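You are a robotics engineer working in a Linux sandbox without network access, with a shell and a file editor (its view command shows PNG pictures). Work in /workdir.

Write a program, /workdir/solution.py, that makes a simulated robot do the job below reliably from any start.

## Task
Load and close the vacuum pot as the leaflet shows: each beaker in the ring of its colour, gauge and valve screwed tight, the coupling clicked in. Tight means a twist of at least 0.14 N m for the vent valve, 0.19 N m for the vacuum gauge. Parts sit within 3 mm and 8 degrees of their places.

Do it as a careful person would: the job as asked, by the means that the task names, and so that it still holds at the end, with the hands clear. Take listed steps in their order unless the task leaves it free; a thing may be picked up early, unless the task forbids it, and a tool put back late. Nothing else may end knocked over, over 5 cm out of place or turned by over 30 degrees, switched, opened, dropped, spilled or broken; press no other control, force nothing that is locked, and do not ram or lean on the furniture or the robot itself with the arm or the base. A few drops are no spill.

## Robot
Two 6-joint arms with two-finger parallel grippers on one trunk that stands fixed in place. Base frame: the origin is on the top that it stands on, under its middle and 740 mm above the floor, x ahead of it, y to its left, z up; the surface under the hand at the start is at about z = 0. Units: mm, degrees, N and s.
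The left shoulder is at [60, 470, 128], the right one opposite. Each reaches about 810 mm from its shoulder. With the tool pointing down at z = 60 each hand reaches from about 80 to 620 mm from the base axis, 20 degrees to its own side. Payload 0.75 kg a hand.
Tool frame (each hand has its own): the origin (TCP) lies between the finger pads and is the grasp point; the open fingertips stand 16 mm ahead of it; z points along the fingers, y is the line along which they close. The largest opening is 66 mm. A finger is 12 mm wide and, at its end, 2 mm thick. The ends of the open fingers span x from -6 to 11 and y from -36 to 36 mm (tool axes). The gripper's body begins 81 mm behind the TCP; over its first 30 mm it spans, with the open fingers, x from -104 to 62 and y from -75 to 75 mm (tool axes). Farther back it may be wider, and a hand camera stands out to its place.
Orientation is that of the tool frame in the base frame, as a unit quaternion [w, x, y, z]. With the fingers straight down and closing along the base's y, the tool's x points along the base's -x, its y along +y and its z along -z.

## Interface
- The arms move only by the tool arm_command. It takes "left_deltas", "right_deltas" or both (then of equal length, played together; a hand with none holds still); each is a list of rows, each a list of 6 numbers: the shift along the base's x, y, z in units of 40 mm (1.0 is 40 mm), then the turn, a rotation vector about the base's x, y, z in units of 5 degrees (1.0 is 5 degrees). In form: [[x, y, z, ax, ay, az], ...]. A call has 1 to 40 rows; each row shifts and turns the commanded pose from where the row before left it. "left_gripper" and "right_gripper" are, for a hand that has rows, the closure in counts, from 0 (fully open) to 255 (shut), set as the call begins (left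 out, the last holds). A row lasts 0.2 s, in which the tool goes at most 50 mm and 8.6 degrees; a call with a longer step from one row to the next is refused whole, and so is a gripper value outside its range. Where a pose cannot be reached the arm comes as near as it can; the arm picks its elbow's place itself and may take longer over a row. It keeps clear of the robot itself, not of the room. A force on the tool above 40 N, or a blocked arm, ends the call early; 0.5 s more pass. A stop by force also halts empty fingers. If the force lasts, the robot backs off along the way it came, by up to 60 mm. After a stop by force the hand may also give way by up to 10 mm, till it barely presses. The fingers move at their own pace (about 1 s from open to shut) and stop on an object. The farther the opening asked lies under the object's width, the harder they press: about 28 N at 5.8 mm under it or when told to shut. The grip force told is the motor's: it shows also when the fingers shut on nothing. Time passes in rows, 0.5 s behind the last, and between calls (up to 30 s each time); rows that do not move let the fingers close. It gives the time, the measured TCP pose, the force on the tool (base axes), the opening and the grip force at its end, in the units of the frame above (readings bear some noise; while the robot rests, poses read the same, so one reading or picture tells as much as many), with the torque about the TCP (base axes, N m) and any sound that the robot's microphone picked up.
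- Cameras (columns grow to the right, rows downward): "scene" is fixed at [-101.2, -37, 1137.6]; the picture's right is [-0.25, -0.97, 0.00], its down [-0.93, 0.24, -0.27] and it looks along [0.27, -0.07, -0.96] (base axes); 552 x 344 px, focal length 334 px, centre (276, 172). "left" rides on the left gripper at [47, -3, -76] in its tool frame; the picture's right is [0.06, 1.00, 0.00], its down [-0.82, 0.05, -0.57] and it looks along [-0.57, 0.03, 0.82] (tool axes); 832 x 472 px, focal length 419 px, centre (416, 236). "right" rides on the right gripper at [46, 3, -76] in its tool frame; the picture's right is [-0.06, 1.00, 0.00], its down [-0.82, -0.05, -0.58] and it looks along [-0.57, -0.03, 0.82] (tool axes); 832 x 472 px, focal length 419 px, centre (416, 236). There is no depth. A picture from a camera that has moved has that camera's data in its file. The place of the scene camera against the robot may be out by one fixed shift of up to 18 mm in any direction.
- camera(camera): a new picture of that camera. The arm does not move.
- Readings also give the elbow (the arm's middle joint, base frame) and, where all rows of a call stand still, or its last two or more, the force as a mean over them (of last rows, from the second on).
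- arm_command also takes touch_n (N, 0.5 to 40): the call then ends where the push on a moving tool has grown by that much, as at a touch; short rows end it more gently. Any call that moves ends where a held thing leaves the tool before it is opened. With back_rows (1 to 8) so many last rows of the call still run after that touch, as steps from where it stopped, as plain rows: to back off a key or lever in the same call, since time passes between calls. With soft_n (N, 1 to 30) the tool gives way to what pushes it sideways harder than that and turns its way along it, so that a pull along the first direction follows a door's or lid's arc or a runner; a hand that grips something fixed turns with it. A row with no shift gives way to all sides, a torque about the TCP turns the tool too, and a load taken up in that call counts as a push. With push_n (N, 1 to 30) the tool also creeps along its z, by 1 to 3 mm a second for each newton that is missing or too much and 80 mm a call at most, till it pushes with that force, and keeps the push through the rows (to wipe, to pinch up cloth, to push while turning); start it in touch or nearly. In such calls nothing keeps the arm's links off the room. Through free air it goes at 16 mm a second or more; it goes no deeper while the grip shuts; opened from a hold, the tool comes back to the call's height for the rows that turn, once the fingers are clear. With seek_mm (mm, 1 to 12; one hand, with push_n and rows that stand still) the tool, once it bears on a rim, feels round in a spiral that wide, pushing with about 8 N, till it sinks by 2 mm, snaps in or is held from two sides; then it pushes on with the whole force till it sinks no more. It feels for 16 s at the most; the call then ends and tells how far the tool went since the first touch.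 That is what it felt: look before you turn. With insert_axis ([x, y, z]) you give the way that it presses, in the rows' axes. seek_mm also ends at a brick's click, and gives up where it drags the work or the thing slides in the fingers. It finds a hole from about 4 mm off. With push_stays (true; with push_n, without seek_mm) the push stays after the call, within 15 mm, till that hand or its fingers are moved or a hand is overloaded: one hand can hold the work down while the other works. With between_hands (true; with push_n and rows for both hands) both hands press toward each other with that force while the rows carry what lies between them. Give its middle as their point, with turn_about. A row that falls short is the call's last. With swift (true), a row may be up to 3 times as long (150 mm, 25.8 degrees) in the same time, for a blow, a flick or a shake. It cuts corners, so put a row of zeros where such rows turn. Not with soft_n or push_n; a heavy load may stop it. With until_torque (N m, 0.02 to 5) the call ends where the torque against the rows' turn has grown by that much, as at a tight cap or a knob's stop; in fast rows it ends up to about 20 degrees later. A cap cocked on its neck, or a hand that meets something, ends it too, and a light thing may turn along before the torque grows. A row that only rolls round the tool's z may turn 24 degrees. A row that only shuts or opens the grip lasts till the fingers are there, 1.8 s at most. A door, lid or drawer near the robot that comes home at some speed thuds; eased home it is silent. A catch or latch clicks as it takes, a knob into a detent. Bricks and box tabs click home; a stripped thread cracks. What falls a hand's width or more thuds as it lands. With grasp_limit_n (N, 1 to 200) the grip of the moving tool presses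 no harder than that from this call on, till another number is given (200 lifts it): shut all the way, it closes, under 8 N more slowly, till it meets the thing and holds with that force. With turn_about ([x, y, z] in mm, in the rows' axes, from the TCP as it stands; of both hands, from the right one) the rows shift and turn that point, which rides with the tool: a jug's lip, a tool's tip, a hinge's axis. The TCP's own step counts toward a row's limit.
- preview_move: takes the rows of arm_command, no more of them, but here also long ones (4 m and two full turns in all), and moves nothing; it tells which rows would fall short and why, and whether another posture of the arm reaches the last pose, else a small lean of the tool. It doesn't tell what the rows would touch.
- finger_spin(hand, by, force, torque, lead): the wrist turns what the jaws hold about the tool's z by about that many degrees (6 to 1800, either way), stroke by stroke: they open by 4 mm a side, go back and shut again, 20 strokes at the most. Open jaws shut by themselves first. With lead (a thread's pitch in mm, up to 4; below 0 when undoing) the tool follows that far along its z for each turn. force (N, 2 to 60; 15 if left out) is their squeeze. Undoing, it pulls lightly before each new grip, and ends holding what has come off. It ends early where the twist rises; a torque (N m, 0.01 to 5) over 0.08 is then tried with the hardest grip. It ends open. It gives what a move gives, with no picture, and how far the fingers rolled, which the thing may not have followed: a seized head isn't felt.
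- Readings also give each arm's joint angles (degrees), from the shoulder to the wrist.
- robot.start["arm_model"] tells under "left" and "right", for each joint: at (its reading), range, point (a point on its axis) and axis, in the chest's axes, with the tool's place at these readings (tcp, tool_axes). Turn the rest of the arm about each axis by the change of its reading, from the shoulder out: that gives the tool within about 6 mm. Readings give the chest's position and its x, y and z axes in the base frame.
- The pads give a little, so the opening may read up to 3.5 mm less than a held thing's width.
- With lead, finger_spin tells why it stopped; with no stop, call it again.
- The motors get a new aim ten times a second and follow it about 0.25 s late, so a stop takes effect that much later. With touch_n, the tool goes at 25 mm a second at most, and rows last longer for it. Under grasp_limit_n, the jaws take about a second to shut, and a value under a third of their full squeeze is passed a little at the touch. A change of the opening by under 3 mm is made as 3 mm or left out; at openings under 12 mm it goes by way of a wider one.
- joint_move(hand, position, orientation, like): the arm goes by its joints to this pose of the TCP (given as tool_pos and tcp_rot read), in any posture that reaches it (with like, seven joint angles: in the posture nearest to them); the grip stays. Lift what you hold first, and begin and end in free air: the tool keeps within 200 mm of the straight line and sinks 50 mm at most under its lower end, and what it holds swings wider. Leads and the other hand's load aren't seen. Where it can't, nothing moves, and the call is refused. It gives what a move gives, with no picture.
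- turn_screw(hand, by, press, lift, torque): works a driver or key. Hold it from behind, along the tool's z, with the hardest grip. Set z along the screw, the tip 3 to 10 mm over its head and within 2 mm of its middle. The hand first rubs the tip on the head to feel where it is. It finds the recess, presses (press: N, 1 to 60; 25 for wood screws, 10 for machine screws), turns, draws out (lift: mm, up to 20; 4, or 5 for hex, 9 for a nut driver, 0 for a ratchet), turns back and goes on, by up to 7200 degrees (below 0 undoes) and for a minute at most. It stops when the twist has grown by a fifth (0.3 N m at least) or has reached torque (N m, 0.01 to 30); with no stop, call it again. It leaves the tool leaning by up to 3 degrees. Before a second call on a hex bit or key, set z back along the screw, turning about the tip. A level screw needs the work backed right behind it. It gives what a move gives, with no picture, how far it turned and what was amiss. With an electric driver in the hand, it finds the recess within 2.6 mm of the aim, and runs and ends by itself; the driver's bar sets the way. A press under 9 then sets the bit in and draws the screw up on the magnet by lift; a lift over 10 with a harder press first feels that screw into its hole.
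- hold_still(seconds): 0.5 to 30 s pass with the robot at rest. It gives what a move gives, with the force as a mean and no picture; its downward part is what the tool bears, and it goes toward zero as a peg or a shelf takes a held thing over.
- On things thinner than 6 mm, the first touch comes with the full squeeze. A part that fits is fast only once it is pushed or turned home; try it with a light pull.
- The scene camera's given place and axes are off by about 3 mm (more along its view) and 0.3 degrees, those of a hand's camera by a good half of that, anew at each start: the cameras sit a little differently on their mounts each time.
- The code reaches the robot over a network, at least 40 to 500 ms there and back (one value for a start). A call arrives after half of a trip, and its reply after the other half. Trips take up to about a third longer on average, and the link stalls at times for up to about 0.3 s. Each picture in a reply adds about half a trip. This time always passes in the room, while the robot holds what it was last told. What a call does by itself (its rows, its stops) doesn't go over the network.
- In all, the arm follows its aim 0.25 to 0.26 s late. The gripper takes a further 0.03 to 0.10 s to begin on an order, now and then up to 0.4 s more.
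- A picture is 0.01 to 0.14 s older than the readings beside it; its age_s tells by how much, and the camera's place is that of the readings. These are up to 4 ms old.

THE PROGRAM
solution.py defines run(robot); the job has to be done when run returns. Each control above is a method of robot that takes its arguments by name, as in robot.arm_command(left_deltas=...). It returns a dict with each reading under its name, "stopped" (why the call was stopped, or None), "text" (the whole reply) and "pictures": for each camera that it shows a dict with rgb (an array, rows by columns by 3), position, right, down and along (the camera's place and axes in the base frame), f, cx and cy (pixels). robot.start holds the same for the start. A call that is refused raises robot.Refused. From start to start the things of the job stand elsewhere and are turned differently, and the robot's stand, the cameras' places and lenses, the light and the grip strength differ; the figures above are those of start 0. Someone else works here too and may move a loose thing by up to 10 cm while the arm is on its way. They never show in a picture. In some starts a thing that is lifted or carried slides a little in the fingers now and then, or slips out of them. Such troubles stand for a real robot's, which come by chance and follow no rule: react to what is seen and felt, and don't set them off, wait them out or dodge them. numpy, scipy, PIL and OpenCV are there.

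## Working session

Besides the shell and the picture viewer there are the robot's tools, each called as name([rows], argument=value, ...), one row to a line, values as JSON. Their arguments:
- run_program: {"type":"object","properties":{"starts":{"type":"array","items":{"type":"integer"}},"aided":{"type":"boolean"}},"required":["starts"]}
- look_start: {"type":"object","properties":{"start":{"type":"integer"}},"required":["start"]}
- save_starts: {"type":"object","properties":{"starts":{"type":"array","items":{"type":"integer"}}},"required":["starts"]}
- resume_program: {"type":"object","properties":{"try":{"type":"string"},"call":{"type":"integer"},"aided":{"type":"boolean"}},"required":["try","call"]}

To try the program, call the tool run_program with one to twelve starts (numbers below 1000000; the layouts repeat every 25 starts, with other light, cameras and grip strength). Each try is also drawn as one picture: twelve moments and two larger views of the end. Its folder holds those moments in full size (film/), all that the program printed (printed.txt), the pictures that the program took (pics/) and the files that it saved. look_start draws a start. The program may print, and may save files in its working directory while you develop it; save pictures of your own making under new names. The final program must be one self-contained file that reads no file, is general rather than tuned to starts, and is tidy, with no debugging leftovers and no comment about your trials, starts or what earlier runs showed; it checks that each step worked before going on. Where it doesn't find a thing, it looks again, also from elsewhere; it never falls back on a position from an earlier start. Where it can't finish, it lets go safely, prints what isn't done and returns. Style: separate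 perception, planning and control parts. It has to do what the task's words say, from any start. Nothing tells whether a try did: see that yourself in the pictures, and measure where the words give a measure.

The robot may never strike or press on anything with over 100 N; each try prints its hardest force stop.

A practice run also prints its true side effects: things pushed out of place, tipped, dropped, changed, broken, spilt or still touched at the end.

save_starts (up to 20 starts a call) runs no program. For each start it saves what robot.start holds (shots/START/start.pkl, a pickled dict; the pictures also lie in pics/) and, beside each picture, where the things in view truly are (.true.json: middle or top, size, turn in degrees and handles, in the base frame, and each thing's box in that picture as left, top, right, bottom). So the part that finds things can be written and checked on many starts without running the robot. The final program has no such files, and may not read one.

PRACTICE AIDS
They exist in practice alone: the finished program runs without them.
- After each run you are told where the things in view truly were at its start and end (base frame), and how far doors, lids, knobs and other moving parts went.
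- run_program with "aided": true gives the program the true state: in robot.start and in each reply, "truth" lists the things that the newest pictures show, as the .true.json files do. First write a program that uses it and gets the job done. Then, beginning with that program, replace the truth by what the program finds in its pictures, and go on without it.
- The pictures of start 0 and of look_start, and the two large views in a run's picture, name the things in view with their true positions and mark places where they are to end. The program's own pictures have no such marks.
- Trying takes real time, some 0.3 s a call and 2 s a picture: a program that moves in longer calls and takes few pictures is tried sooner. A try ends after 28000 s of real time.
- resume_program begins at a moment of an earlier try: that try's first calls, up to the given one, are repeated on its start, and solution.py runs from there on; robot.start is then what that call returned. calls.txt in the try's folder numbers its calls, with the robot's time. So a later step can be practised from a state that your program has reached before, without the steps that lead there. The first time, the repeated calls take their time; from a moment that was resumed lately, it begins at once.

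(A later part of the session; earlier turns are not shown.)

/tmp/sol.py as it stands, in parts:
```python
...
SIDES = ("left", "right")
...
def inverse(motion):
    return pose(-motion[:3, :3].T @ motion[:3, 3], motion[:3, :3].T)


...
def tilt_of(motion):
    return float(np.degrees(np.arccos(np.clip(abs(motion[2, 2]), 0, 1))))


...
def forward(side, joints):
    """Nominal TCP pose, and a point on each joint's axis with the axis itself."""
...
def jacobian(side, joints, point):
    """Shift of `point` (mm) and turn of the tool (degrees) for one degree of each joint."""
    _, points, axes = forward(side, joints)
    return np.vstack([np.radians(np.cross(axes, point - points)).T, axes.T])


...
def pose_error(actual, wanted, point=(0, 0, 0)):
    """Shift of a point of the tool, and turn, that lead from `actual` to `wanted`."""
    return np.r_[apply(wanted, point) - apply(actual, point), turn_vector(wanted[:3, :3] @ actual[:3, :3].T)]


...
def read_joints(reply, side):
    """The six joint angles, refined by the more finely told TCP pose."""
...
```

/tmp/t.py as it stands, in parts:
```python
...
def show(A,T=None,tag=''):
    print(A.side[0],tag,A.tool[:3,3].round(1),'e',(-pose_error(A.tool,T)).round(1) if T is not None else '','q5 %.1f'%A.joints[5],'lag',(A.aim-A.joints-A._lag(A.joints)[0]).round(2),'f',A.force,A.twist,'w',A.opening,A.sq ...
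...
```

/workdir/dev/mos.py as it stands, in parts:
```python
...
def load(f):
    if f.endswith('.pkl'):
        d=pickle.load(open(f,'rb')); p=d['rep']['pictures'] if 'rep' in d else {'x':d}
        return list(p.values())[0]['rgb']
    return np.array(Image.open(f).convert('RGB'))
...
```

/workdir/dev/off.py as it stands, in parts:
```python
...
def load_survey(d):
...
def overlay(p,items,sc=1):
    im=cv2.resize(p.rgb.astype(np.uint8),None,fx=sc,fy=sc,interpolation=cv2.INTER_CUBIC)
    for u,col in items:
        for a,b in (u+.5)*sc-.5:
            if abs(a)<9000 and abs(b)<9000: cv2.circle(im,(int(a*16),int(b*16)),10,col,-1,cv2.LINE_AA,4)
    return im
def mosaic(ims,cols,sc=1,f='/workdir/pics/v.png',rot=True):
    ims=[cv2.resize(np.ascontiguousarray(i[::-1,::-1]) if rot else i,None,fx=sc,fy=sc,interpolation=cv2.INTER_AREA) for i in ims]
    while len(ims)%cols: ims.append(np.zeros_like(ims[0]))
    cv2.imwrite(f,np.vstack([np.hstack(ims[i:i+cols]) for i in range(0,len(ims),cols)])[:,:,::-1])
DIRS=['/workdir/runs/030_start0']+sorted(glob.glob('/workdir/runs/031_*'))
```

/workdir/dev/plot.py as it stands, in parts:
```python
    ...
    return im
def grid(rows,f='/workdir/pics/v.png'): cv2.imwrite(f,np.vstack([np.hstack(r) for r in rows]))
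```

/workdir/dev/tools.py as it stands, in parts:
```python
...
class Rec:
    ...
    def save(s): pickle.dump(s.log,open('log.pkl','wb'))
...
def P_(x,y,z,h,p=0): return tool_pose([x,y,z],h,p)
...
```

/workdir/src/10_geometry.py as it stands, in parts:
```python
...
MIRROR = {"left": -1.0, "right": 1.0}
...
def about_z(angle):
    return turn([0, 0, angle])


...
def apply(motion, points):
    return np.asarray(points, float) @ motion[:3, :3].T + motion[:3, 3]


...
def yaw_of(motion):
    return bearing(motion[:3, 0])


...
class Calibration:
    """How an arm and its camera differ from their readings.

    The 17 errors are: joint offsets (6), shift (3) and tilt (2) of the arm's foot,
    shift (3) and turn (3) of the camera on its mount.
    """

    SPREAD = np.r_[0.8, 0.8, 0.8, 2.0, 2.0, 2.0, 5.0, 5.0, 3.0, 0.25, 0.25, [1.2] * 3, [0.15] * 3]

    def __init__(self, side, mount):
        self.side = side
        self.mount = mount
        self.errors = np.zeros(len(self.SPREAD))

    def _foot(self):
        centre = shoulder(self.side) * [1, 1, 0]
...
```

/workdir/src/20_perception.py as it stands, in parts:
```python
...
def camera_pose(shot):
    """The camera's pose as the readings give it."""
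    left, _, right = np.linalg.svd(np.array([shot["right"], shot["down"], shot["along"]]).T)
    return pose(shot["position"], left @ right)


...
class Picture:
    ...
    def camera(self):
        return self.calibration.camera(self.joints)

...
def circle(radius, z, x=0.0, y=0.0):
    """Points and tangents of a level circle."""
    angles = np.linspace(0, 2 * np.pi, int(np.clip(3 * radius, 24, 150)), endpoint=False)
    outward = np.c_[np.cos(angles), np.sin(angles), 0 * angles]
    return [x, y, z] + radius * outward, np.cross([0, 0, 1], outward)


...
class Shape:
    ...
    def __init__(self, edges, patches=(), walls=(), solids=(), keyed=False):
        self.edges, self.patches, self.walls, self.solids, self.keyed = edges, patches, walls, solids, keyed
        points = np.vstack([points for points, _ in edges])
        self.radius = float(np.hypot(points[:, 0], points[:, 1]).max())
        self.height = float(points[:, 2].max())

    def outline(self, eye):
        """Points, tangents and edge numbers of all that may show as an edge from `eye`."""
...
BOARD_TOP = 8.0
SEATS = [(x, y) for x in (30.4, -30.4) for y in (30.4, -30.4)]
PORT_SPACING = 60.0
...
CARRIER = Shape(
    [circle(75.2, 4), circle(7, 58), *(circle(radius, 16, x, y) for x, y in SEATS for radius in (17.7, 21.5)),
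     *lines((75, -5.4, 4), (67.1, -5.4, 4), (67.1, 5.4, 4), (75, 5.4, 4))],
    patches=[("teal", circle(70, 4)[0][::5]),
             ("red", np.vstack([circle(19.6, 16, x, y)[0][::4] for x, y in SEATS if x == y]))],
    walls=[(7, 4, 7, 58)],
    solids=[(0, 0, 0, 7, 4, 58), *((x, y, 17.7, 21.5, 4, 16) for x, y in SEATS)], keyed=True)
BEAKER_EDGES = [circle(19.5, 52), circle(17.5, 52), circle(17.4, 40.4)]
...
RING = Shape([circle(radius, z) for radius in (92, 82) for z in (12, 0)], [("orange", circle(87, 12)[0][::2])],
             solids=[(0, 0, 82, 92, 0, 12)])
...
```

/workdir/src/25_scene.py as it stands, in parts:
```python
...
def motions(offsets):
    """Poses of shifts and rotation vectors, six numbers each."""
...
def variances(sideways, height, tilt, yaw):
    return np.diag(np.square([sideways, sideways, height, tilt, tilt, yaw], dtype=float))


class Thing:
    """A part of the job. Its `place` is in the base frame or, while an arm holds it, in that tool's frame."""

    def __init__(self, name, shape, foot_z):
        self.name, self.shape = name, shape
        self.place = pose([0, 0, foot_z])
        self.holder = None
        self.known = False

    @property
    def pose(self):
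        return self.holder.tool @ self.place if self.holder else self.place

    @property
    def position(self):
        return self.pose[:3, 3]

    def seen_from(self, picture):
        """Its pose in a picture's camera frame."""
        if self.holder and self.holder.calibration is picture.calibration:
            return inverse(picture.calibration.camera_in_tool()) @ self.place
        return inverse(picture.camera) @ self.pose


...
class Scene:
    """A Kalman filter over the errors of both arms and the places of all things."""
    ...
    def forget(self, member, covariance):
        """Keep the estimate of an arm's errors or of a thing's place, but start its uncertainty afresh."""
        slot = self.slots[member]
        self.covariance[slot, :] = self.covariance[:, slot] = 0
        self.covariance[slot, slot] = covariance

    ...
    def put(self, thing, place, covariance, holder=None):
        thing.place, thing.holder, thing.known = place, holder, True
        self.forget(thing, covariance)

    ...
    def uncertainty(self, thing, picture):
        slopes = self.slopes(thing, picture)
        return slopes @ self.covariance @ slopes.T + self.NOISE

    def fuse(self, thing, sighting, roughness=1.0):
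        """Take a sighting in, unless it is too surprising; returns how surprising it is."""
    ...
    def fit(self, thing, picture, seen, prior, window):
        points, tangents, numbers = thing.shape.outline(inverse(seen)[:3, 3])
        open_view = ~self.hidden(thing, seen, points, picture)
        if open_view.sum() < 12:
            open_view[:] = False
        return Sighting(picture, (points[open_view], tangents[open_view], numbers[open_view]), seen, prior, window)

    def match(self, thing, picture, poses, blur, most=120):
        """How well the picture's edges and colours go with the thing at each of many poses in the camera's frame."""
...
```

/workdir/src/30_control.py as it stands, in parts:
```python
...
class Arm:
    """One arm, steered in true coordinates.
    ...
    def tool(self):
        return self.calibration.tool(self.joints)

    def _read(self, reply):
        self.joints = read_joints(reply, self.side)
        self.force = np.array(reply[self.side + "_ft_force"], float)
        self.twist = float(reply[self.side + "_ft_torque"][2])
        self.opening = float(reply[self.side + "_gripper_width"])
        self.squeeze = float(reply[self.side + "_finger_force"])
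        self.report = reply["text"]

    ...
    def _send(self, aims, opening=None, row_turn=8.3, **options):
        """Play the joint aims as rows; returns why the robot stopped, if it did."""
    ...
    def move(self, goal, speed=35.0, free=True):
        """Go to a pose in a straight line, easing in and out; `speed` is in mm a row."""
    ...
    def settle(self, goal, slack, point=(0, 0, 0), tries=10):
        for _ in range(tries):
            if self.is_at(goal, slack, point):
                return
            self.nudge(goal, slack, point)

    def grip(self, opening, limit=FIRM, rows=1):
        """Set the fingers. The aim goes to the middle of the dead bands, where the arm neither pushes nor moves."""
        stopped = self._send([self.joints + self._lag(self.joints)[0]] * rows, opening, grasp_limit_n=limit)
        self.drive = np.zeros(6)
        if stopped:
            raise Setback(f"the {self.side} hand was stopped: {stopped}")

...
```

```bash
cd /workdir; cat > /tmp/t2.py <<'E'
exec(open('/workdir/dev/off.py').read())
for d in DIRS[1:3]:
    cal,pics,log=load_survey(d)
    for p in pics[:16:2]:
        s=p.calibration.side; q=read_joints(p.last,s); print(p.joints-q, pose_error(forward(s,q)[0],forward(s,p.joints)[0]))
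E
python3 /tmp/t2.py
```

```text
[ 0.19  0.15 -0.2  -0.08  0.01  0.22] [-0.55 -1.16  0.15 -0.01 -0.08  0.01]
[-0.09  0.02 -0.01  0.05  0.02 -0.05] [ 0.17 -0.02  0.01  0.02  0.05  0.03]
[-0.12  0.18 -0.21 -0.03  0.15 -0.17] [ 0.96 -0.26 -0.12  0.12  0.03 -0.05]
[ 0.14  0.29 -0.17 -0.12 -0.08  0.15] [ 0.85 -0.9  -0.11  0.11 -0.06 -0.01]
[ 0.01  0.02  0.02 -0.05 -0.04  0.01] [ 0.14  0.02 -0.22 -0.02 -0.05  0.  ]
[ 0.05 -0.02 -0.02 -0.06  0.04 -0.01] [ 0.04 -0.12  0.18  0.01 -0.07  0.06]
[-0.04 -0.   -0.   -0.03 -0.09 -0.05] [ 0.45  0.19 -0.03  0.08 -0.04  0.  ]
[ 0.03  0.11 -0.09  0.   -0.1   0.03] [ 0.52  0.65  0.07  0.06 -0.05 -0.  ]
[ 0.22 -0.14  0.17 -0.03 -0.11  0.18] [-1.25  0.13 -0.07 -0.07 -0.05 -0.04]
[ 0.06 -0.01  0.04 -0.02 -0.02  0.01] [-0.16  0.12 -0.18  0.02 -0.02 -0.04]
[ 0.05  0.24 -0.34 -0.09  0.12  0.  ] [ 0.22 -1.1   0.06  0.04 -0.08 -0.05]
[ 0.55  0.01  0.02 -0.19 -0.15  0.49] [-0.53 -1.22 -0.11  0.04 -0.22 -0.08]
[ 0.03  0.06 -0.02 -0.11 -0.13  0.04] [ 0.36  0.52 -0.23  0.05 -0.13  0.02]
[ 0.12 -0.04 -0.   -0.07  0.04  0.13] [-0.23 -0.25  0.11 -0.03 -0.07 -0.  ]
[-0.05 -0.07  0.11 -0.07  0.01 -0.05] [ 0.4  -0.63 -0.05 -0.06 -0.05  0.01]
[-0.1   0.04  0.01 -0.11 -0.1  -0.04] [ 0.76 -0.31 -0.22 -0.05 -0.11 -0.05]
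```

```bash
cd /workdir; cat > /tmp/t3.py <<'E'
exec(open('/workdir/dev/off.py').read())
log=pickle.load(open(DIRS[1]+'/log.pkl','rb')); st=log[0][2]
for s in ('left',):
    M=inverse(forward(s,read_joints(st,s))[0])@camera_pose(st['pictures'][s])
    for n,k,r in log[:22]:
        if 'left_tool_pos' in r: print(n,len(k.get('left_deltas',[])),r['clock'],r[s+'_tool_pos'],forward(s,read_joints(r,s))[0][:3,3].round(2))
        if n=='camera' and k['camera']==s: print('   cam',(camera_pose(r['pictures'][s])@inverse(M))[:3,3].round(2),r['pictures'][s]['age_s'])
log=pickle.load(open('runs/028_start12/log.pkl','rb')); st=log[0][2]; s='right'
M=None
for n,k,r in log:
    if 'left_tool_pos' in r: last=r
    if n=='camera' and k['camera']==s:
        M_=inverse(forward(s,read_joints(last,s))[0])@camera_pose(r['pictures'][s]); print(M_[:3,3].round(2),end=' ')
E
python3 /tmp/t3.py
```

```text
start 0 0.0 [395.9, 470.1, 243.6] [395.95 470.12 243.62]
joint_move 0 1.0 [396.1, 470.1, 243.6] [396.13 470.12 243.58]
arm_command 25 6.6 [157.2, 153.0, 178.9] [157.22 152.99 178.86]
arm_command 1 7.4 [157.4, 152.4, 179.1] [157.38 152.45 179.05]
   cam [156.82 151.3  179.2 ] 0.125
arm_command 9 10.0 [58.7, 177.2, 128.7] [ 58.72 177.24 128.72]
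arm_command 1 10.8 [58.3, 177.5, 128.2] [ 58.32 177.53 128.19]
   cam [ 57.95 177.29 128.2 ] 0.122
arm_command 9 13.4 [41.6, 251.7, 224.5] [ 41.62 251.68 224.47]
arm_command 1 14.2 [41.5, 252.1, 224.8] [ 41.54 252.04 224.75]
   cam [ 41.72 252.02 224.76] 0.118
arm_command 12 17.4 [108.2, 296.0, 239.7] [108.13 296.   239.62]
arm_command 1 18.2 [108.3, 296.0, 239.8] [108.33 295.99 239.75]
   cam [109.16 295.8  239.87] 0.113
arm_command 7 20.4 [152.2, 103.2, 219.8] [152.21 103.23 219.8 ]
arm_command 1 21.2 [152.3, 102.2, 220.3] [152.3  102.25 220.28]
   cam [153.27 102.   220.15] 0.111
arm_command 10 24.0 [230.3, 101.5, 185.8] [230.31 101.49 185.82]
arm_command 1 24.9 [230.5, 101.5, 185.4] [230.49 101.52 185.37]
   cam [231.69 100.47 185.09] 0.12
arm_command 8 27.2 [203.6, 333.4, 178.0] [203.59 333.38 177.91]
[ 46.35   3.18 -76.16] [ 46.31   3.14 -76.64] [ 46.78   3.33 -77.57] [ 46.42   2.95 -76.85] [ 46.58   3.3  -76.42] [ 46.54   3.14 -76.82] [ 46.16   2.79 -76.51] [ 46.24   2.78 -76.12] 
```

```bash
cd /workdir; cat > dev/e21.py <<'E'
def run(robot):
    robot=Rec(robot); s='right'
    mount=inverse(forward(s,read_joints(robot.start,s))[0])@camera_pose(robot.start['pictures'][s])
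    A=Arm(robot,Calibration(s,mount))
    def cam(): p=robot.camera(camera=s)['pictures'][s]; return (camera_pose(p)@inverse(mount))[:3,3]
    def still(t=.5): A._read(robot.hold_still(seconds=t)); return A.tool[:3,3]
    f=lambda v,T:'(%.1f %.1f %.1f)'%tuple(v-T[:3,3])
    for T,sp in ((P_(200,-60,160,90),45),(P_(180,-200,160,60),20),(P_(200,-20,150,90),30)):
        A.move(T,sp); print('mv',f(A.tool[:3,3],T),'c',f(cam(),T),f(cam(),T),'s',*[f(still(),T) for i in range(4)],f(still(3),T),'c',f(cam(),T),'z',end=' ')
        for i in range(3): A._send([A.aim]); print(f(A.tool[:3,3],T),end=' ')
        print('c',f(cam(),T))
    A.settle(T,(.3,1,.5,1)); print('st',f(A.tool[:3,3],T),'c',f(cam(),T),'s',*[f(still(),T) for i in range(4)])
E
cat src/10_geometry.py src/20_perception.py src/30_control.py dev/tools.py dev/e21.py > solution.py
```

```text
(no output)
```

run_program(starts=[101], aided=true)

```text
start 101: the program ran to its end; ended at 57 s after 55 calls; force stops 0; side effects: none; picture: runs/032_start101/film.png
truly, at the start (base frame, mm): vacuum pot middle [185.0, -24.0, 37.0], turned -87.0 degrees; beaker carrier middle [80.0, 187.0, 37.0], turned -90.0 degrees; red resin beaker middle [236.0, -311.0, 34.0], turned -90.0 degrees; red resin beaker middle [236.0, -239.0, 34.0], turned -90.0 degrees; grey resin beaker middle [164.0, -239.0, 34.0], turned -90.0 degrees; white resin beaker middle [164.0, -311.0, 34.0], turned -90.0 degrees; sealing ring middle [200.0, -275.0, 14.0], turned -90.0 degrees; acrylic lid middle [219.0, 304.0, 30.0], turned -90.0 degrees; vacuum gauge middle [35.0, -265.0, 36.0], turned -90.0 degrees; vent valve middle [35.0, -190.0, 36.0], turned -90.0 degrees; hose coupling middle [35.0, -340.0, 37.0], turned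 -90.0 degrees; beaker board middle [150.0, -275.0, 13.0], turned -90.0 degrees; vacuum lid board middle [158.0, 255.0, 4.0], turned -90.0 degrees; vacuum pot leaflet middle [443.0, -22.0, 133.0], turned -88.0 degrees
truly, at the end (base frame, mm): vacuum pot middle [185.0, -24.0, 37.0], turned -87.0 degrees; beaker carrier middle [80.0, 187.0, 37.0], turned -90.0 degrees; red resin beaker middle [236.0, -311.0, 34.0], turned -90.0 degrees; red resin beaker middle [236.0, -239.0, 34.0], turned -90.0 degrees; grey resin beaker middle [164.0, -239.0, 34.0], turned -90.0 degrees; white resin beaker middle [164.0, -311.0, 34.0], turned -90.0 degrees; sealing ring middle [200.0, -275.0, 14.0], turned -90.0 degrees; acrylic lid middle [219.0, 304.0, 30.0], turned -90.0 degrees; vacuum gauge middle [35.0, -265.0, 36.0], turned -90.0 degrees; vent valve middle [35.0, -190.0, 36.0], turned -90.0 degrees; hose coupling middle [35.0, -340.0, 37.0], turned -90.0 degrees; vacuum pot leaflet middle [443.0, -22.0, 133.0], turned -88.0 degrees; beaker board middle [150.0, -275.0, 13.0], turned -90.0 degrees; vacuum lid board middle [158.0, 255.0, 4.0], turned -90.0 degrees
mv (-0.2 -0.5 0.9) c (0.3 -0.0 0.9) (0.3 0.1 1.0) s (-0.1 -0.0 1.2) (-0.2 0.4 1.2) (-0.2 0.5 1.3) (-0.3 0.6 1.3) (-0.5 0.9 1.5) c (0.1 1.1 1.5) z (-0.6 1.0 1.5) (-0.6 1.1 1.6) (-0.6 1.1 1.6) c (0.1 1.3 1.4)
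mv (1.0 0.5 -1.1) c (1.4 0.7 -1.5) (1.4 0.7 -1.5) s (0.9 0.2 -1.3) (0.9 0.0 -1.4) (0.8 -0.2 -1.6) (0.8 -0.3 -1.7) (0.8 -0.6 -1.4) c (1.0 -0.7 -1.8) z (0.8 -0.6 -1.4) (0.8 -0.6 -1.4) (0.8 -0.7 -1.4) c (1.0 -0.8 -1.7)
mv (-1.5 -1.3 0.7) c (-1.0 -1.2 0.5) (-1.2 -1.0 0.8) s (-2.3 -0.5 1.4) (-2.3 -0.4 1.6) (-2.3 -0.1 1.7) (-2.2 0.0 1.7) (-2.3 0.4 1.8) c (-1.9 0.3 1.8) z (-2.3 0.6 1.8) (-2.3 0.6 1.8) (-2.3 0.8 2.0) c (-2.0 0.5 1.7)
st (0.4 0.4 -0.8) c (0.7 0.5 -0.8) s (0.5 0.5 -0.8) (0.6 0.6 -0.8) (0.6 0.6 -0.9) (0.7 0.6 -0.9)
```

```bash
cd /workdir; cat > dev/e21.py <<'E'
def run(robot):
    robot=Rec(robot); s='right'
    mount=inverse(forward(s,read_joints(robot.start,s))[0])@camera_pose(robot.start['pictures'][s])
    A=Arm(robot,Calibration(s,mount))
    def cam(): p=robot.camera(camera=s)['pictures'][s]; return camera_pose(p)
    def still(t=.5): A._read(robot.hold_still(seconds=t)); return A.tool
    def pair():
        a=still(); c=cam(); b=still(); print(pose_error(mount,inverse(a)@c).round(2),(b-a)[:3,3].round(2))
    pair()
    for T,sp in ((P_(200,-60,160,90),45),(P_(180,-200,160,0),20),(P_(200,-220,150,-60),30),(P_(200,-220,150,180),30),(P_(200,-20,150,90),30),(P_(200,-22,150,90),30)):
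        A.move(T,sp); a=A.tool; A.grip(66); print((A.tool-a)[:3,3].round(2),end=' '); pair()
    pair(); robot.save()
E
cat src/10_geometry.py src/20_perception.py src/30_control.py dev/tools.py dev/e21.py > solution.py
```

```text
(no output)
```

run_program(starts=[101,102], aided=true)

```text
start 101: the program ran to its end; ended at 57 s after 38 calls; force stops 0; side effects: none; picture: runs/033_start101/film.png
truly, at the start (base frame, mm): vacuum pot middle [185.0, -24.0, 37.0], turned -87.0 degrees; beaker carrier middle [80.0, 187.0, 37.0], turned -90.0 degrees; red resin beaker middle [236.0, -311.0, 34.0], turned -90.0 degrees; red resin beaker middle [236.0, -239.0, 34.0], turned -90.0 degrees; grey resin beaker middle [164.0, -239.0, 34.0], turned -90.0 degrees; white resin beaker middle [164.0, -311.0, 34.0], turned -90.0 degrees; sealing ring middle [200.0, -275.0, 14.0], turned -90.0 degrees; acrylic lid middle [219.0, 304.0, 30.0], turned -90.0 degrees; vacuum gauge middle [35.0, -265.0, 36.0], turned -90.0 degrees; vent valve middle [35.0, -190.0, 36.0], turned -90.0 degrees; hose coupling middle [35.0, -340.0, 37.0], turned -90.0 degrees; beaker board middle [150.0, -275.0, 13.0], turned -90.0 degrees; vacuum lid board middle [158.0, 255.0, 4.0], turned -90.0 degrees; vacuum pot leaflet middle [443.0, -22.0, 133.0], turned -88.0 degrees
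truly, at the end (base frame, mm): vacuum pot middle [185.0, -24.0, 37.0], turned -87.0 degrees; beaker carrier middle [80.0, 187.0, 37.0], turned -90.0 degrees; red resin beaker middle [236.0, -311.0, 34.0], turned -90.0 degrees; red resin beaker middle [236.0, -239.0, 34.0], turned -90.0 degrees; grey resin beaker middle [164.0, -239.0, 34.0], turned -90.0 degrees; white resin beaker middle [164.0, -311.0, 34.0], turned -90.0 degrees; sealing ring middle [200.0, -275.0, 14.0], turned -90.0 degrees; acrylic lid middle [219.0, 304.0, 30.0], turned -90.0 degrees; vacuum gauge middle [35.0, -265.0, 36.0], turned -90.0 degrees; vent valve middle [35.0, -190.0, 36.0], turned -90.0 degrees; hose coupling middle [35.0, -340.0, 37.0], turned -90.0 degrees; vacuum pot leaflet middle [443.0, -22.0, 133.0], turned -88.0 degrees; beaker board middle [150.0, -275.0, 13.0], turned -90.0 degrees; vacuum lid board middle [158.0, 255.0, 4.0], turned -90.0 degrees
[-0.06 -0.03  0.06 -0.04  0.   -0.06] [-0.    0.08 -0.  ]
[0.18 0.24 0.14] [ 0.08 -0.58  0.15  0.02 -0.04 -0.03] [0.   0.   0.09]
[ 0.01 -0.15  0.24] [-0.03 -0.02  0.2  -0.   -0.08 -0.02] [-0.    0.08  0.09]
[ 0.42 -0.11 -0.07] [-0.26  0.02  0.05 -0.07 -0.01 -0.03] [ 0.05 -0.05  0.07]
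[ 0.33 -0.2   0.08] [ 0.38 -0.51  0.13  0.06  0.02 -0.07] [0. 0. 0.]
[ 0.31 -0.26  0.22] [-0.1  -0.61  0.12  0.09 -0.02 -0.06] [-0.    0.08  0.09]
[ 0.21  0.28 -0.41] [-0.17 -0.64  0.25  0.06  0.01 -0.03] [-0.07  0.07  0.21]
[-0.08 -0.7   0.13  0.06  0.    0.03] [-0.02 -0.05  0.2 ]

start 102: the program ran to its end; ended at 58 s after 38 calls; force stops 0; side effects: none; picture: runs/033_start102/film.png
truly, at the start (base frame, mm): vacuum pot middle [183.0, -24.0, 37.0], turned -90.0 degrees; beaker carrier middle [68.0, 172.0, 37.0], turned -90.0 degrees; red resin beaker middle [233.0, -311.0, 34.0], turned -90.0 degrees; red resin beaker middle [234.0, -239.0, 34.0], turned -90.0 degrees; grey resin beaker middle [162.0, -239.0, 34.0], turned -90.0 degrees; white resin beaker middle [161.0, -311.0, 34.0], turned -90.0 degrees; sealing ring middle [198.0, -275.0, 14.0], turned -90.0 degrees; acrylic lid middle [205.0, 291.0, 30.0], turned -90.0 degrees; vacuum gauge middle [33.0, -264.0, 36.0], turned -90.0 degrees; vent valve middle [33.0, -189.0, 36.0], turned -90.0 degrees; hose coupling middle [32.0, -339.0, 37.0], turned -90.0 degrees; beaker board middle [148.0, -274.0, 13.0], turned -90.0 degrees; vacuum lid board middle [145.0, 240.0, 4.0], turned -90.0 degrees; vacuum pot leaflet middle [436.0, -41.0, 133.0], turned -92.0 degrees
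truly, at the end (base frame, mm): vacuum pot middle [183.0, -24.0, 37.0], turned -90.0 degrees; beaker carrier middle [68.0, 172.0, 37.0], turned -90.0 degrees; grey resin beaker middle [162.0, -239.0, 34.0], turned -90.0 degrees; sealing ring middle [198.0, -275.0, 14.0], turned -90.0 degrees; acrylic lid middle [205.0, 291.0, 30.0], turned -90.0 degrees; vacuum gauge middle [33.0, -264.0, 36.0], turned -90.0 degrees; vent valve middle [33.0, -189.0, 36.0], turned -90.0 degrees; hose coupling middle [32.0, -339.0, 37.0], turned -90.0 degrees; vacuum pot leaflet middle [436.0, -41.0, 133.0], turned -92.0 degrees; vacuum lid board middle [145.0, 240.0, 4.0], turned -90.0 degrees; beaker board middle [148.0, -274.0, 13.0], turned -90.0 degrees
[ 0.11 -0.33  0.08  0.02 -0.03  0.  ] [0. 0. 0.]
[0.07 0.19 0.19] [ 0.2  -0.28  0.17  0.05  0.03 -0.03] [-0.11 -0.14 -0.12]
[-0.23 -0.05 -0.07] [ 0.07 -0.2   0.1   0.05 -0.01  0.02] [0.   0.   0.08]
[ 0.03 -0.14 -0.09] [ 0.21  0.04 -0.16 -0.13 -0.    0.02] [-0.    0.08  0.  ]
[-0.07 -0.01 -0.  ] [ 0.73  0.34  0.2  -0.09  0.12  0.01] [ 0.02  0.04 -0.04]
[-0.08  0.24  0.09] [ 0.68  0.15 -0.16  0.05  0.09  0.07] [-0.    0.08  0.09]
[0.1  0.04 0.2 ] [ 0.2  -0.32  0.01  0.13  0.09 -0.  ] [-0.08 -0.07  0.  ]
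[ 0.25 -0.3   0.03  0.13  0.08 -0.  ] [-0.12  0.01  0.  ]
```

```bash
cd /workdir; cat > /tmp/t4.py <<'E'
exec(open('/workdir/dev/off.py').read())
E=[];V=[];C=[]
for d in DIRS[:7]:
    log=pickle.load(open(d+'/log.pkl','rb')); e=[]
    for n,k,r in log:
        if 'left_tool_pos' not in r: continue
        C.append(np.r_[r['chest position'],np.array(r['chest axes'])[[0,0,1],[1,2,2]]*57.3])
        for s in SIDES:
            if s+'_deltas' not in k: continue
            q=np.delete(np.array(r[s+'_joint angles'],float),2); w,x,y,z=r[s+'_tcp_rot']; T=pose(r[s+'_tool_pos'],Rotation.from_quat([x,y,z,w]).as_matrix()); N=forward(s,q)[0]
            e.append(pose_error(N,T)); V.append((jacobian(s,q,N[:3,3])**2).sum(1)*.1**2/12)
    print(np.mean(e,0),np.std(e,0)); E+=e
print('std',np.std(E,0),'rounding',np.sqrt(np.mean(V,0)),'chest',np.std(C,0))
for d in sorted(glob.glob('runs/033*')):
    log=pickle.load(open(d+'/log.pkl','rb')); s='right'
    for n,k,r in log:
        if 'left_tool_pos' in r: last=r
        if n=='camera':
            r0=last;q=np.delete(np.array(r0[s+'_joint angles'],float),2); w,x,y,z=r0[s+'_tcp_rot']; T=pose(r0[s+'_tool_pos'],Rotation.from_quat([x,y,z,w]).as_matrix()); N=forward(s,q)[0]; c=camera_pose(r['pictures'][s])
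            print((inverse(T)@c)[:3,3],(inverse(N)@c)[:3,3],r0['chest position'],np.array(r0['chest axes'])[[0,0,1],[1,2,2]]*57.3)
E
python3 /tmp/t4.py
```

```text
[ 0.04 -0.02  0.1  -0.01 -0.02 -0.01] [0.21 0.25 0.28 0.08 0.05 0.06]
[ 0.02 -0.05  0.11 -0.01  0.01 -0.02] [0.16 0.19 0.26 0.07 0.07 0.07]
[-0.01 -0.04  0.16  0.01 -0.02 -0.03] [0.24 0.2  0.27 0.08 0.08 0.08]
[ 0.04 -0.07  0.11 -0.02 -0.01 -0.  ] [0.19 0.18 0.23 0.06 0.05 0.07]
[ 0.02 -0.1   0.02  0.   -0.01 -0.01] [0.25 0.19 0.21 0.06 0.06 0.08]
[ 0.06 -0.06  0.09 -0.02 -0.02 -0.01] [0.2  0.16 0.25 0.08 0.05 0.08]
[-0.    0.02  0.12  0.    0.    0.01] [0.2  0.19 0.24 0.08 0.06 0.07]
std [0.21 0.2  0.25 0.07 0.06 0.07] rounding [0.17 0.16 0.21 0.05 0.03 0.04] chest [0.12 0.09 0.09 0.   0.   0.  ]
[ 46.35   3.08 -76.74] [ 46.06   3.14 -76.61] [-0.0, 0.2, 127.9] [0. 0. 0.]
[ 46.62   2.52 -76.56] [ 46.23   2.58 -76.39] [-0.0, 0.2, 127.9] [0. 0. 0.]
[ 46.34   2.99 -76.51] [ 46.15   2.86 -76.58] [-0.0, 0.2, 127.9] [0. 0. 0.]
[ 46.09   3.05 -76.62] [ 46.24   2.88 -76.85] [-0.0, 0.2, 127.9] [0. 0. 0.]
[ 46.89   2.53 -76.51] [ 46.84   2.76 -76.71] [-0.0, 0.2, 127.9] [0. 0. 0.]
[ 46.2    2.42 -76.64] [ 46.46   2.41 -76.72] [-0.0, 0.2, 127.9] [0. 0. 0.]
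[ 46.18   2.41 -76.54] [ 46.14   2.35 -76.47] [-0.0, 0.2, 127.9] [0. 0. 0.]
[ 46.27   2.45 -76.64] [ 46.3    2.53 -76.43] [-0.0, 0.2, 127.9] [0. 0. 0.]
[ 46.11   2.19 -76.53] [ 46.24   2.44 -76.89] [-0.2, 0.1, 128.0] [0. 0. 0.]
[ 46.19   2.46 -76.48] [ 46.35   2.41 -76.3 ] [-0.2, 0.1, 128.0] [0. 0. 0.]
[ 46.15   2.45 -76.49] [ 46.05   2.53 -76.54] [-0.2, 0.1, 128.0] [0. 0. 0.]
[ 46.33   2.75 -76.75] [ 45.92   3.01 -76.87] [-0.2, 0.1, 128.0] [0. 0. 0.]
[ 46.83   3.07 -76.41] [ 46.99   3.   -76.49] [-0.2, 0.1, 128.0] [0. 0. 0.]
[ 46.69   2.95 -76.79] [ 46.79   2.77 -76.9 ] [-0.2, 0.1, 128.0] [0. 0. 0.]
[ 46.13   2.31 -76.7 ] [ 46.25   2.36 -76.62] [-0.2, 0.1, 128.0] [0. 0. 0.]
[ 46.13   2.31 -76.7 ] [ 46.35   2.46 -76.62] [-0.2, 0.1, 128.0] [0. 0. 0.]
```

```bash
cd /workdir
python3 - <<'E'
s=open('src/20_perception.py').read()
s=s.replace("""             ("red", np.vstack([circle(19.6, 16, x, y)[0][::4] for x, y in SEATS if x == y]))],""","""             *((colour, circle(19.6, 16, *seat)[0][::4]) for colour, seat in SEATS if colour != "grey")],""")
s=s.replace("SEATS = [(x, y) for x in (30.4, -30.4) for y in (30.4, -30.4)]",'SEATS = [("red", (30.4, 30.4)), ("white", (-30.4, 30.4)), ("grey", (30.4, -30.4)), ("red", (-30.4, -30.4))]')
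s=s.replace("*(circle(radius, 16, x, y) for x, y in SEATS for radius in (17.7, 21.5))","*(circle(radius, 16, *seat) for _, seat in SEATS for radius in (17.7, 21.5))")
s=s.replace("*((x, y, 17.7, 21.5, 4, 16) for x, y in SEATS)","*((*seat, 17.7, 21.5, 4, 16) for _, seat in SEATS)")
open('src/20_perception.py','w').write(s)
s=open('src/25_scene.py').read()
s=s.replace('''class Thing:''','''def grid(*axes):
    return np.array(np.meshgrid(*axes, indexing="ij"), float).reshape(len(axes), -1).T


def steps_within(reach, step):
    count = int(np.ceil(reach / step))
    return np.arange(-count, count + 1) * step


def upright(place, z):
    return pose([place[0, 3], place[1, 3], z], about_z(yaw_of(place)))


class Thing:''')
s+='''
    def search(self, thing, pictures, reach, turning=0.0):
        """The offsets from its place, within `reach` and `turning`, at which the thing matches the pictures best."""
        views = [(picture, thing.seen_from(picture)) for picture in pictures]
        pixel = min(np.linalg.norm(seen[:3, 3] + seen[:3, 2] * thing.shape.height) / picture.focal for picture, seen in views)
        rise = np.sqrt(self.uncertainty(thing, pictures[0])[2, 2])
        rises = [0.0] if rise * thing.shape.radius < 500 * pixel ** 2 else [-1.3 * rise, 0.0, 1.3 * rise]

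        def scores(offsets, step):
            blur = float(np.ceil(1.1 * step / pixel)) / 2
            poses = motions(offsets)
            return sum(self.match(thing, picture, seen @ poses, blur) for picture, seen in views)

        step = max(4 * pixel, reach / (50 if thing.shape.radius < 50 else 32))
        offsets = grid(steps_within(reach, step), steps_within(reach, step), rises, 0, 0, 0)
        offsets = offsets[self.is_vacant(thing, apply(thing.pose, offsets[:, :3]))]
        if not len(offsets):
            return []
        coarse, found = scores(offsets, step), []
        for _ in range(6 if reach > 8 * step else 2):
            peak = offsets[np.argmax(coarse)]
            coarse[np.hypot(*(offsets - peak)[:, :2].T) < 3 * step] = -np.inf
            for fine, sweep in ((0.7 * step, turning), (0.35 * step, np.degrees(step / 60))):
                yaws = steps_within(sweep, np.degrees(fine / 60)) if thing.shape.keyed else 0
                near = peak + grid(steps_within(fine, fine), steps_within(fine, fine), 0, 0, 0, yaws)
                rated = scores(near, 1.4 * fine)
                peak = near[np.argmax(rated)]
            found.append((rated.max(), peak))
        found.sort(key=lambda candidate: -candidate[0])
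        self.last = [round(float(score / len(views)), 2) for score, _ in found[:2]]
        return [peak for score, peak in found if score >= 0.7 * found[0][0] > 0]

    def is_vacant(self, thing, positions):
        """Whether no other thing of a like size is known to stand at each of the positions."""
        vacant = np.ones(len(positions), bool)
        for other in self.things:
            if other.known and other is not thing and max(other.shape.radius, thing.shape.radius) < 30:
                apart = positions - other.position
                vacant &= (np.hypot(apart[:, 0], apart[:, 1]) > other.shape.radius) | (np.abs(apart[:, 2]) > 30)
        return vacant

    def sight(self, thing, picture, reach=0.0, turning=0.0):
        """Fit the thing where it is expected, or within `reach` of there; None if it does not show."""
        seen, spread = thing.seen_from(picture), self.uncertainty(thing, picture)
        pixel = np.linalg.norm(seen[:3, 3] + seen[:3, 2] * thing.shape.height) / picture.focal
        deviations = np.sqrt(np.diag(spread))
        reach, turning = max(reach, 3 * deviations[:2].max()), max(turning, min(3 * deviations[5], 180))
        blur = np.hypot(0.5 * deviations[2], thing.shape.radius * np.radians(deviations[3:5].max())) / pixel
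        offsets = self.search(thing, [picture], reach, turning) if reach > 3 * pixel else [np.zeros(6)]
        prior = spread + variances(3 * pixel, 0.1, 0.1, 1.5)
        windows = [3.5] if blur < 1.5 else [4.0, 7.0, 12.0]
        fits = [self.fit(thing, picture, seen @ motions(offset), prior, window) for offset in offsets for window in windows]
        fits = [fit for fit in fits if fit.support > 0.45 and fit.count >= 0.2 * thing.shape.size]
        return max(fits, key=lambda fit: fit.support * fit.count ** 0.5, default=None)

    def observe(self, thing, picture, roughness=1.0):
        """Refine a known thing's place, and the arm's errors, by a picture; returns whether it showed there."""
        sighting = self.sight(thing, picture)
        return sighting is not None and self.fuse(thing, sighting, roughness) < self.GATE

    def calibrate(self, anchor, pictures):
        """A first estimate of an arm's errors from one large thing, which may be moved between two pictures."""
        calibration, height = pictures[0].calibration, anchor.place[2, 3]
        sightings = [self.sight(anchor, picture, SEARCH_REACH, 180) for picture in pictures]
        sightings = [sighting for sighting in sightings if sighting and sighting.support > 0.6]
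        if len(sightings) < 4:
            return False

        def explain(moved_at):
            calibration.errors[:] = 0
            for roughness in (20, 6, 4):
                self.forget(calibration, np.diag(Calibration.SPREAD ** 2))
                cost = 8.0 if moved_at else 0.0
                for number, sighting in enumerate(sightings):
                    if number in (0, moved_at):
                        self.put(anchor, upright(sighting.picture.camera @ sighting.seen, height), MISLAID)
                    cost += min(self.fuse(anchor, sighting, roughness), self.GATE)
            return cost + np.sum((calibration.errors / Calibration.SPREAD) ** 2)

        self.costs = [explain(k) for k in range(len(sightings))]; self.sups=[s.support for s in sightings]
        explain(min(range(len(sightings)), key=explain))
        return True
'''
s=s.replace('''def grid(''','''SEARCH_REACH = 190.0
MISLAID = variances(30, 0.1, 0.05, 30)


def grid(''')
open('src/25_scene.py','w').write(s)
s=open('src/20_perception.py').read()
s=s.replace("""        self.height = float(points[:, 2].max())
""","""        self.height = float(points[:, 2].max())
        self.size = len(points)
""")
open('src/20_perception.py','w').write(s)
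s=open('src/10_geometry.py').read()
s=s.replace("SPREAD = np.r_[0.8, 0.8, 0.8, 2.0, 2.0, 2.0,","SPREAD = np.r_[0.8, 1.0, 1.0, 2.5, 2.5, 2.5,")
open('src/10_geometry.py','w').write(s)
E
cat > /tmp/t1.py <<'E'
exec(open('/workdir/dev/off.py').read())
for d in DIRS[int(sys.argv[1]):int(sys.argv[2])]:
    cal,pics,log=load_survey(d); ring=Thing('ring',RING,8); car=Thing('car',CARRIER,8); S=Scene(cal.values(),[ring,car]); ims=[]
    for side,th in (('left',car),('right',ring)):
        t0=time.time(); th.place=pose([150,-250*MIRROR[side],8]); ok=S.calibrate(th,[p for p in pics if p.calibration.side==side])
        print(d[-3:],side[0],ok,np.round(S.costs).astype(int),np.round(S.sups,2),th.position.round(1),cal[side].errors[:6].round(1),'t %.0f'%(time.time()-t0))
E
python3 /tmp/t1.py 0 7 > /tmp/a & python3 /tmp/t1.py 7 13 > /tmp/b; wait; cat /tmp/a /tmp/b
```

```text
rt0 l True [151  49  76 104 159 102 130] [0.88 0.87 0.96 0.94 0.86 0.91 0.92] [ 85.5 186.3   8. ] [-0.  -0.1 -0.2 -1.6 -0.5  0.5] t 10
rt0 r True [ 4 12 12 12 12 12] [0.77 0.68 0.82 0.85 0.84 0.85] [ 209.7 -278.1    8. ] [ 0.   0.2 -0.4 -2.6 -1.8 -0.1] t 5
101 l True [38 46 46 46 76 46 46] [0.9  0.92 0.93 0.94 0.79 0.92 0.9 ] [ 86.  183.1   8. ] [-0.   0.3 -0.3  2.4 -2.4 -3.8] t 9
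101 r True [ 3 11 11 11 11 11] [0.75 0.66 0.8  0.86 0.75 0.82] [ 198.4 -272.2    8. ] [-0.  -0.2  0.2  2.2 -0.  -1.1] t 5
102 l True [ 69  76  80 108  76  77] [0.88 0.97 0.97 0.88 0.94 0.94] [ 76.1 173.1   8. ] [-0.  -0.  -0.4 -0.3 -2.1  5.6] t 10
102 r False [ 69  76  80 108  76  77] [0.88 0.97 0.97 0.88 0.94 0.94] [ 150. -250.    8.] [0. 0. 0. 0. 0. 0.] t 4
103 l True [38 46 46 77 46 46] [0.88 0.93 0.95 0.82 0.91 0.92] [ 60.7 186.6   8. ] [-0.1 -0.3  0.3  5.4 -0.4  0.5] t 9
103 r True [ 5 12 12 12 13 12] [0.74 0.65 0.78 0.87 0.82 0.85] [ 205.2 -275.6    8. ] [-0.  -0.1 -0.1  0.  -1.1  2. ] t 5
104 l True [154  47  77 106 161 105 132] [0.83 0.86 0.93 0.93 0.86 0.92 0.94] [ 57.8 184.9   8. ] [-0.1 -0.2 -0.1  2.1  0.2 -1.6] t 10
104 r True [12 19 19 20 19 20] [0.79 0.67 0.82 0.84 0.85 0.88] [ 209.5 -265.8    8. ] [ 0.   0.1  0.1 -1.  -1.6  4.6] t 5
105 l True [13 20 19 20 20 16] [0.92 0.98 0.93 0.89 0.93 0.94] [ 58.3 175.4   8. ] [-0.  -0.4  0.2  2.6  1.2 -2.8] t 10
105 r True [ 6 14 14 14 14 14] [0.77 0.73 0.82 0.83 0.82 0.88] [ 211.5 -268.5    8. ] [ 0.   0.1  0.2 -1.4 -0.1 -4.3] t 5
106 l True [19 27 24 26 24 26 26] [0.86 0.89 0.97 0.94 0.91 0.9  0.86] [ 64.6 180.    8. ] [-0.1  0.1 -0.2  1.5  2.5  0.5] t 10
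106 r True [10 18 18 17 18] [0.77 0.7  0.83 0.87 0.87] [ 201.4 -279.3    8. ] [ 0.  -0.3  0.1 -2.5  0.3  2.6] t 5
107 l True [186  44  74 102 170 135 167] [0.88 0.89 0.92 0.89 0.89 0.89 0.88] [ 51.8 210.4   8. ] [-0.1  0.2 -0.2  2.   2.3 -0.7] t 10
107 r True [10 16 17 15 17 18] [0.77 0.63 0.79 0.87 0.76 0.82] [ 191.8 -268.2    8. ] [-0.1  0.2 -0.2  4.3  1.4 -0.5] t 5
108 l True [11 18 18 17 18 17] [0.86 0.94 0.95 0.88 0.9  0.92] [ 65.7 184.7   8. ] [-0.1 -0.1  0.1  3.8  0.5 -0.5] t 10
108 r True [ 7 15 15 15 15 15] [0.79 0.69 0.82 0.86 0.86 0.9 ] [ 199.9 -264.2    8. ] [ 0.   0.  -0.3 -0.7  1.8  1.9] t 4
109 l True [155  54  83 161  86 109 138] [0.84 0.85 0.93 0.98 0.85 0.9  0.95] [ 70.8 185.5   8. ] [ 0.   0.5 -0.1 -1.9  1.1  1.4] t 9
109 r True [ 7 13 15 15 15 15] [0.68 0.66 0.82 0.83 0.75 0.83] [ 202.7 -269.6    8. ] [-0.1 -0.1 -0.2  3.4  1.3 -3.4] t 5
110 l True [ 67  75  72 100  74  74] [0.85 0.95 0.96 0.83 0.93 0.96] [ 69.1 176.9   8. ] [-0.   0.3 -0.1 -1.7 -0.4  0.3] t 9
110 r True [ 5 13 13 13 13 13] [0.77 0.73 0.83 0.85 0.83 0.9 ] [ 206.7 -277.6    8. ] [ 0.   0.2 -0.2 -1.7 -1.3 -0. ] t 5
111 l True [153  44  73 102 161 107 134] [0.88 0.9  0.96 0.96 0.82 0.92 0.91] [ 79.1 184.3   8. ] [-0.   0.3 -0.8  0.4 -1.9  1.6] t 10
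111 r True [ 8 15 15 15 16 15] [0.77 0.66 0.82 0.87 0.83 0.88] [ 211.2 -269.8    8. ] [-0.   0.  -0.4 -0.8  1.2  1.6] t 5
112 l True [36 43 44 73 44 43] [0.92 0.98 0.94 0.88 0.92 0.93] [ 61.1 182.9   8. ] [-0.  -0.1  0.4  2.1  1.5  1.7] t 11
112 r True [ 4 12 12 12 12 12] [0.78 0.72 0.83 0.86 0.85 0.9 ] [ 205.8 -277.9    8. ] [-0.   0.4 -0.5 -1.1 -1.1 -0.6] t 5
```

```bash
cd /workdir; python3 - <<'E'
s=open('src/25_scene.py').read()
s=s.replace("""        sightings = [self.sight(anchor, picture, SEARCH_REACH, 180) for picture in pictures]
        sightings = [sighting for sighting in sightings if sighting and sighting.support > 0.6]
""","""        sightings = []
        for picture in pictures:
            sighting = self.sight(anchor, picture, SEARCH_REACH, 40 if sightings else 180)
            if sighting and sighting.support > 0.6:
                sightings.append(sighting)
                anchor.place = upright(picture.camera @ sighting.seen, height)
""")
open('src/25_scene.py','w').write(s)
E
cat > /tmp/t2.py <<'E'
exec(open('/workdir/dev/off.py').read())
cal,pics,log=load_survey(DIRS[2]); ring=Thing('ring',RING,8); S=Scene(cal.values(),[ring]); ring.place=pose([150,-250,8]); ims=[]
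for p in pics[8:]:
    o=S.search(ring,[p],190); s=S.sight(ring,p,190); print(np.sqrt(np.diag(S.uncertainty(ring,p))),S.last,o[0] if o else '',(s.support,s.count,tilt_of(p.camera@s.seen)) if s else None)
    ims.append(overlay(p,[(s.detail[4],(0,255,0))] if s else []))
mosaic([ims[i] for i in (0,1,2,6)],2,.9)
E
python3 /tmp/t2.py
```

```text
[18.33 18.53  7.67  2.86  2.52  2.67] [0.9, 0.66] [  5.94 -29.69  -9.98   0.     0.     0.  ] (0.7777777777777778, 441, 6.419724599193731)
[15.81 17.55  9.22  2.88  2.42  2.74] [0.48, 0.38] [  9.8  -51.36 -11.99   0.     0.     0.  ] None
[19.06 20.56  8.15  2.89  2.52  2.63] [0.75, 0.5] [  9.8  -41.56 -10.6    0.     0.     0.  ] (0.5477386934673367, 398, 2.6300120202139015)
[20.04 20.63  7.41  2.88  2.67  2.5 ] [0.97, 0.55] [ 15.73 -23.75  -9.63   0.     0.     0.  ] (0.8221649484536082, 388, 4.990731601765852)
[19.38 19.89  9.75  2.87  2.58  2.6 ] [0.09, 0.08] [ 13.95 196.23  12.68   0.     0.     0.  ] None
[19.23 18.8   9.68  2.84  2.57  2.64] [0.18, 0.18] [  2.08 -15.73   0.     0.     0.     0.  ] None
[18.14 18.06  8.69  2.69  2.71  2.65] [0.8, 0.46] [29.69 -5.94 11.29  0.    0.    0.  ] None
[18.9  19.93  7.48  2.82  2.61  2.62] [1.0, 0.76] [11.88 -8.02  0.    0.    0.    0.  ] (0.8083140877598153, 433, 6.872495796386131)
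```

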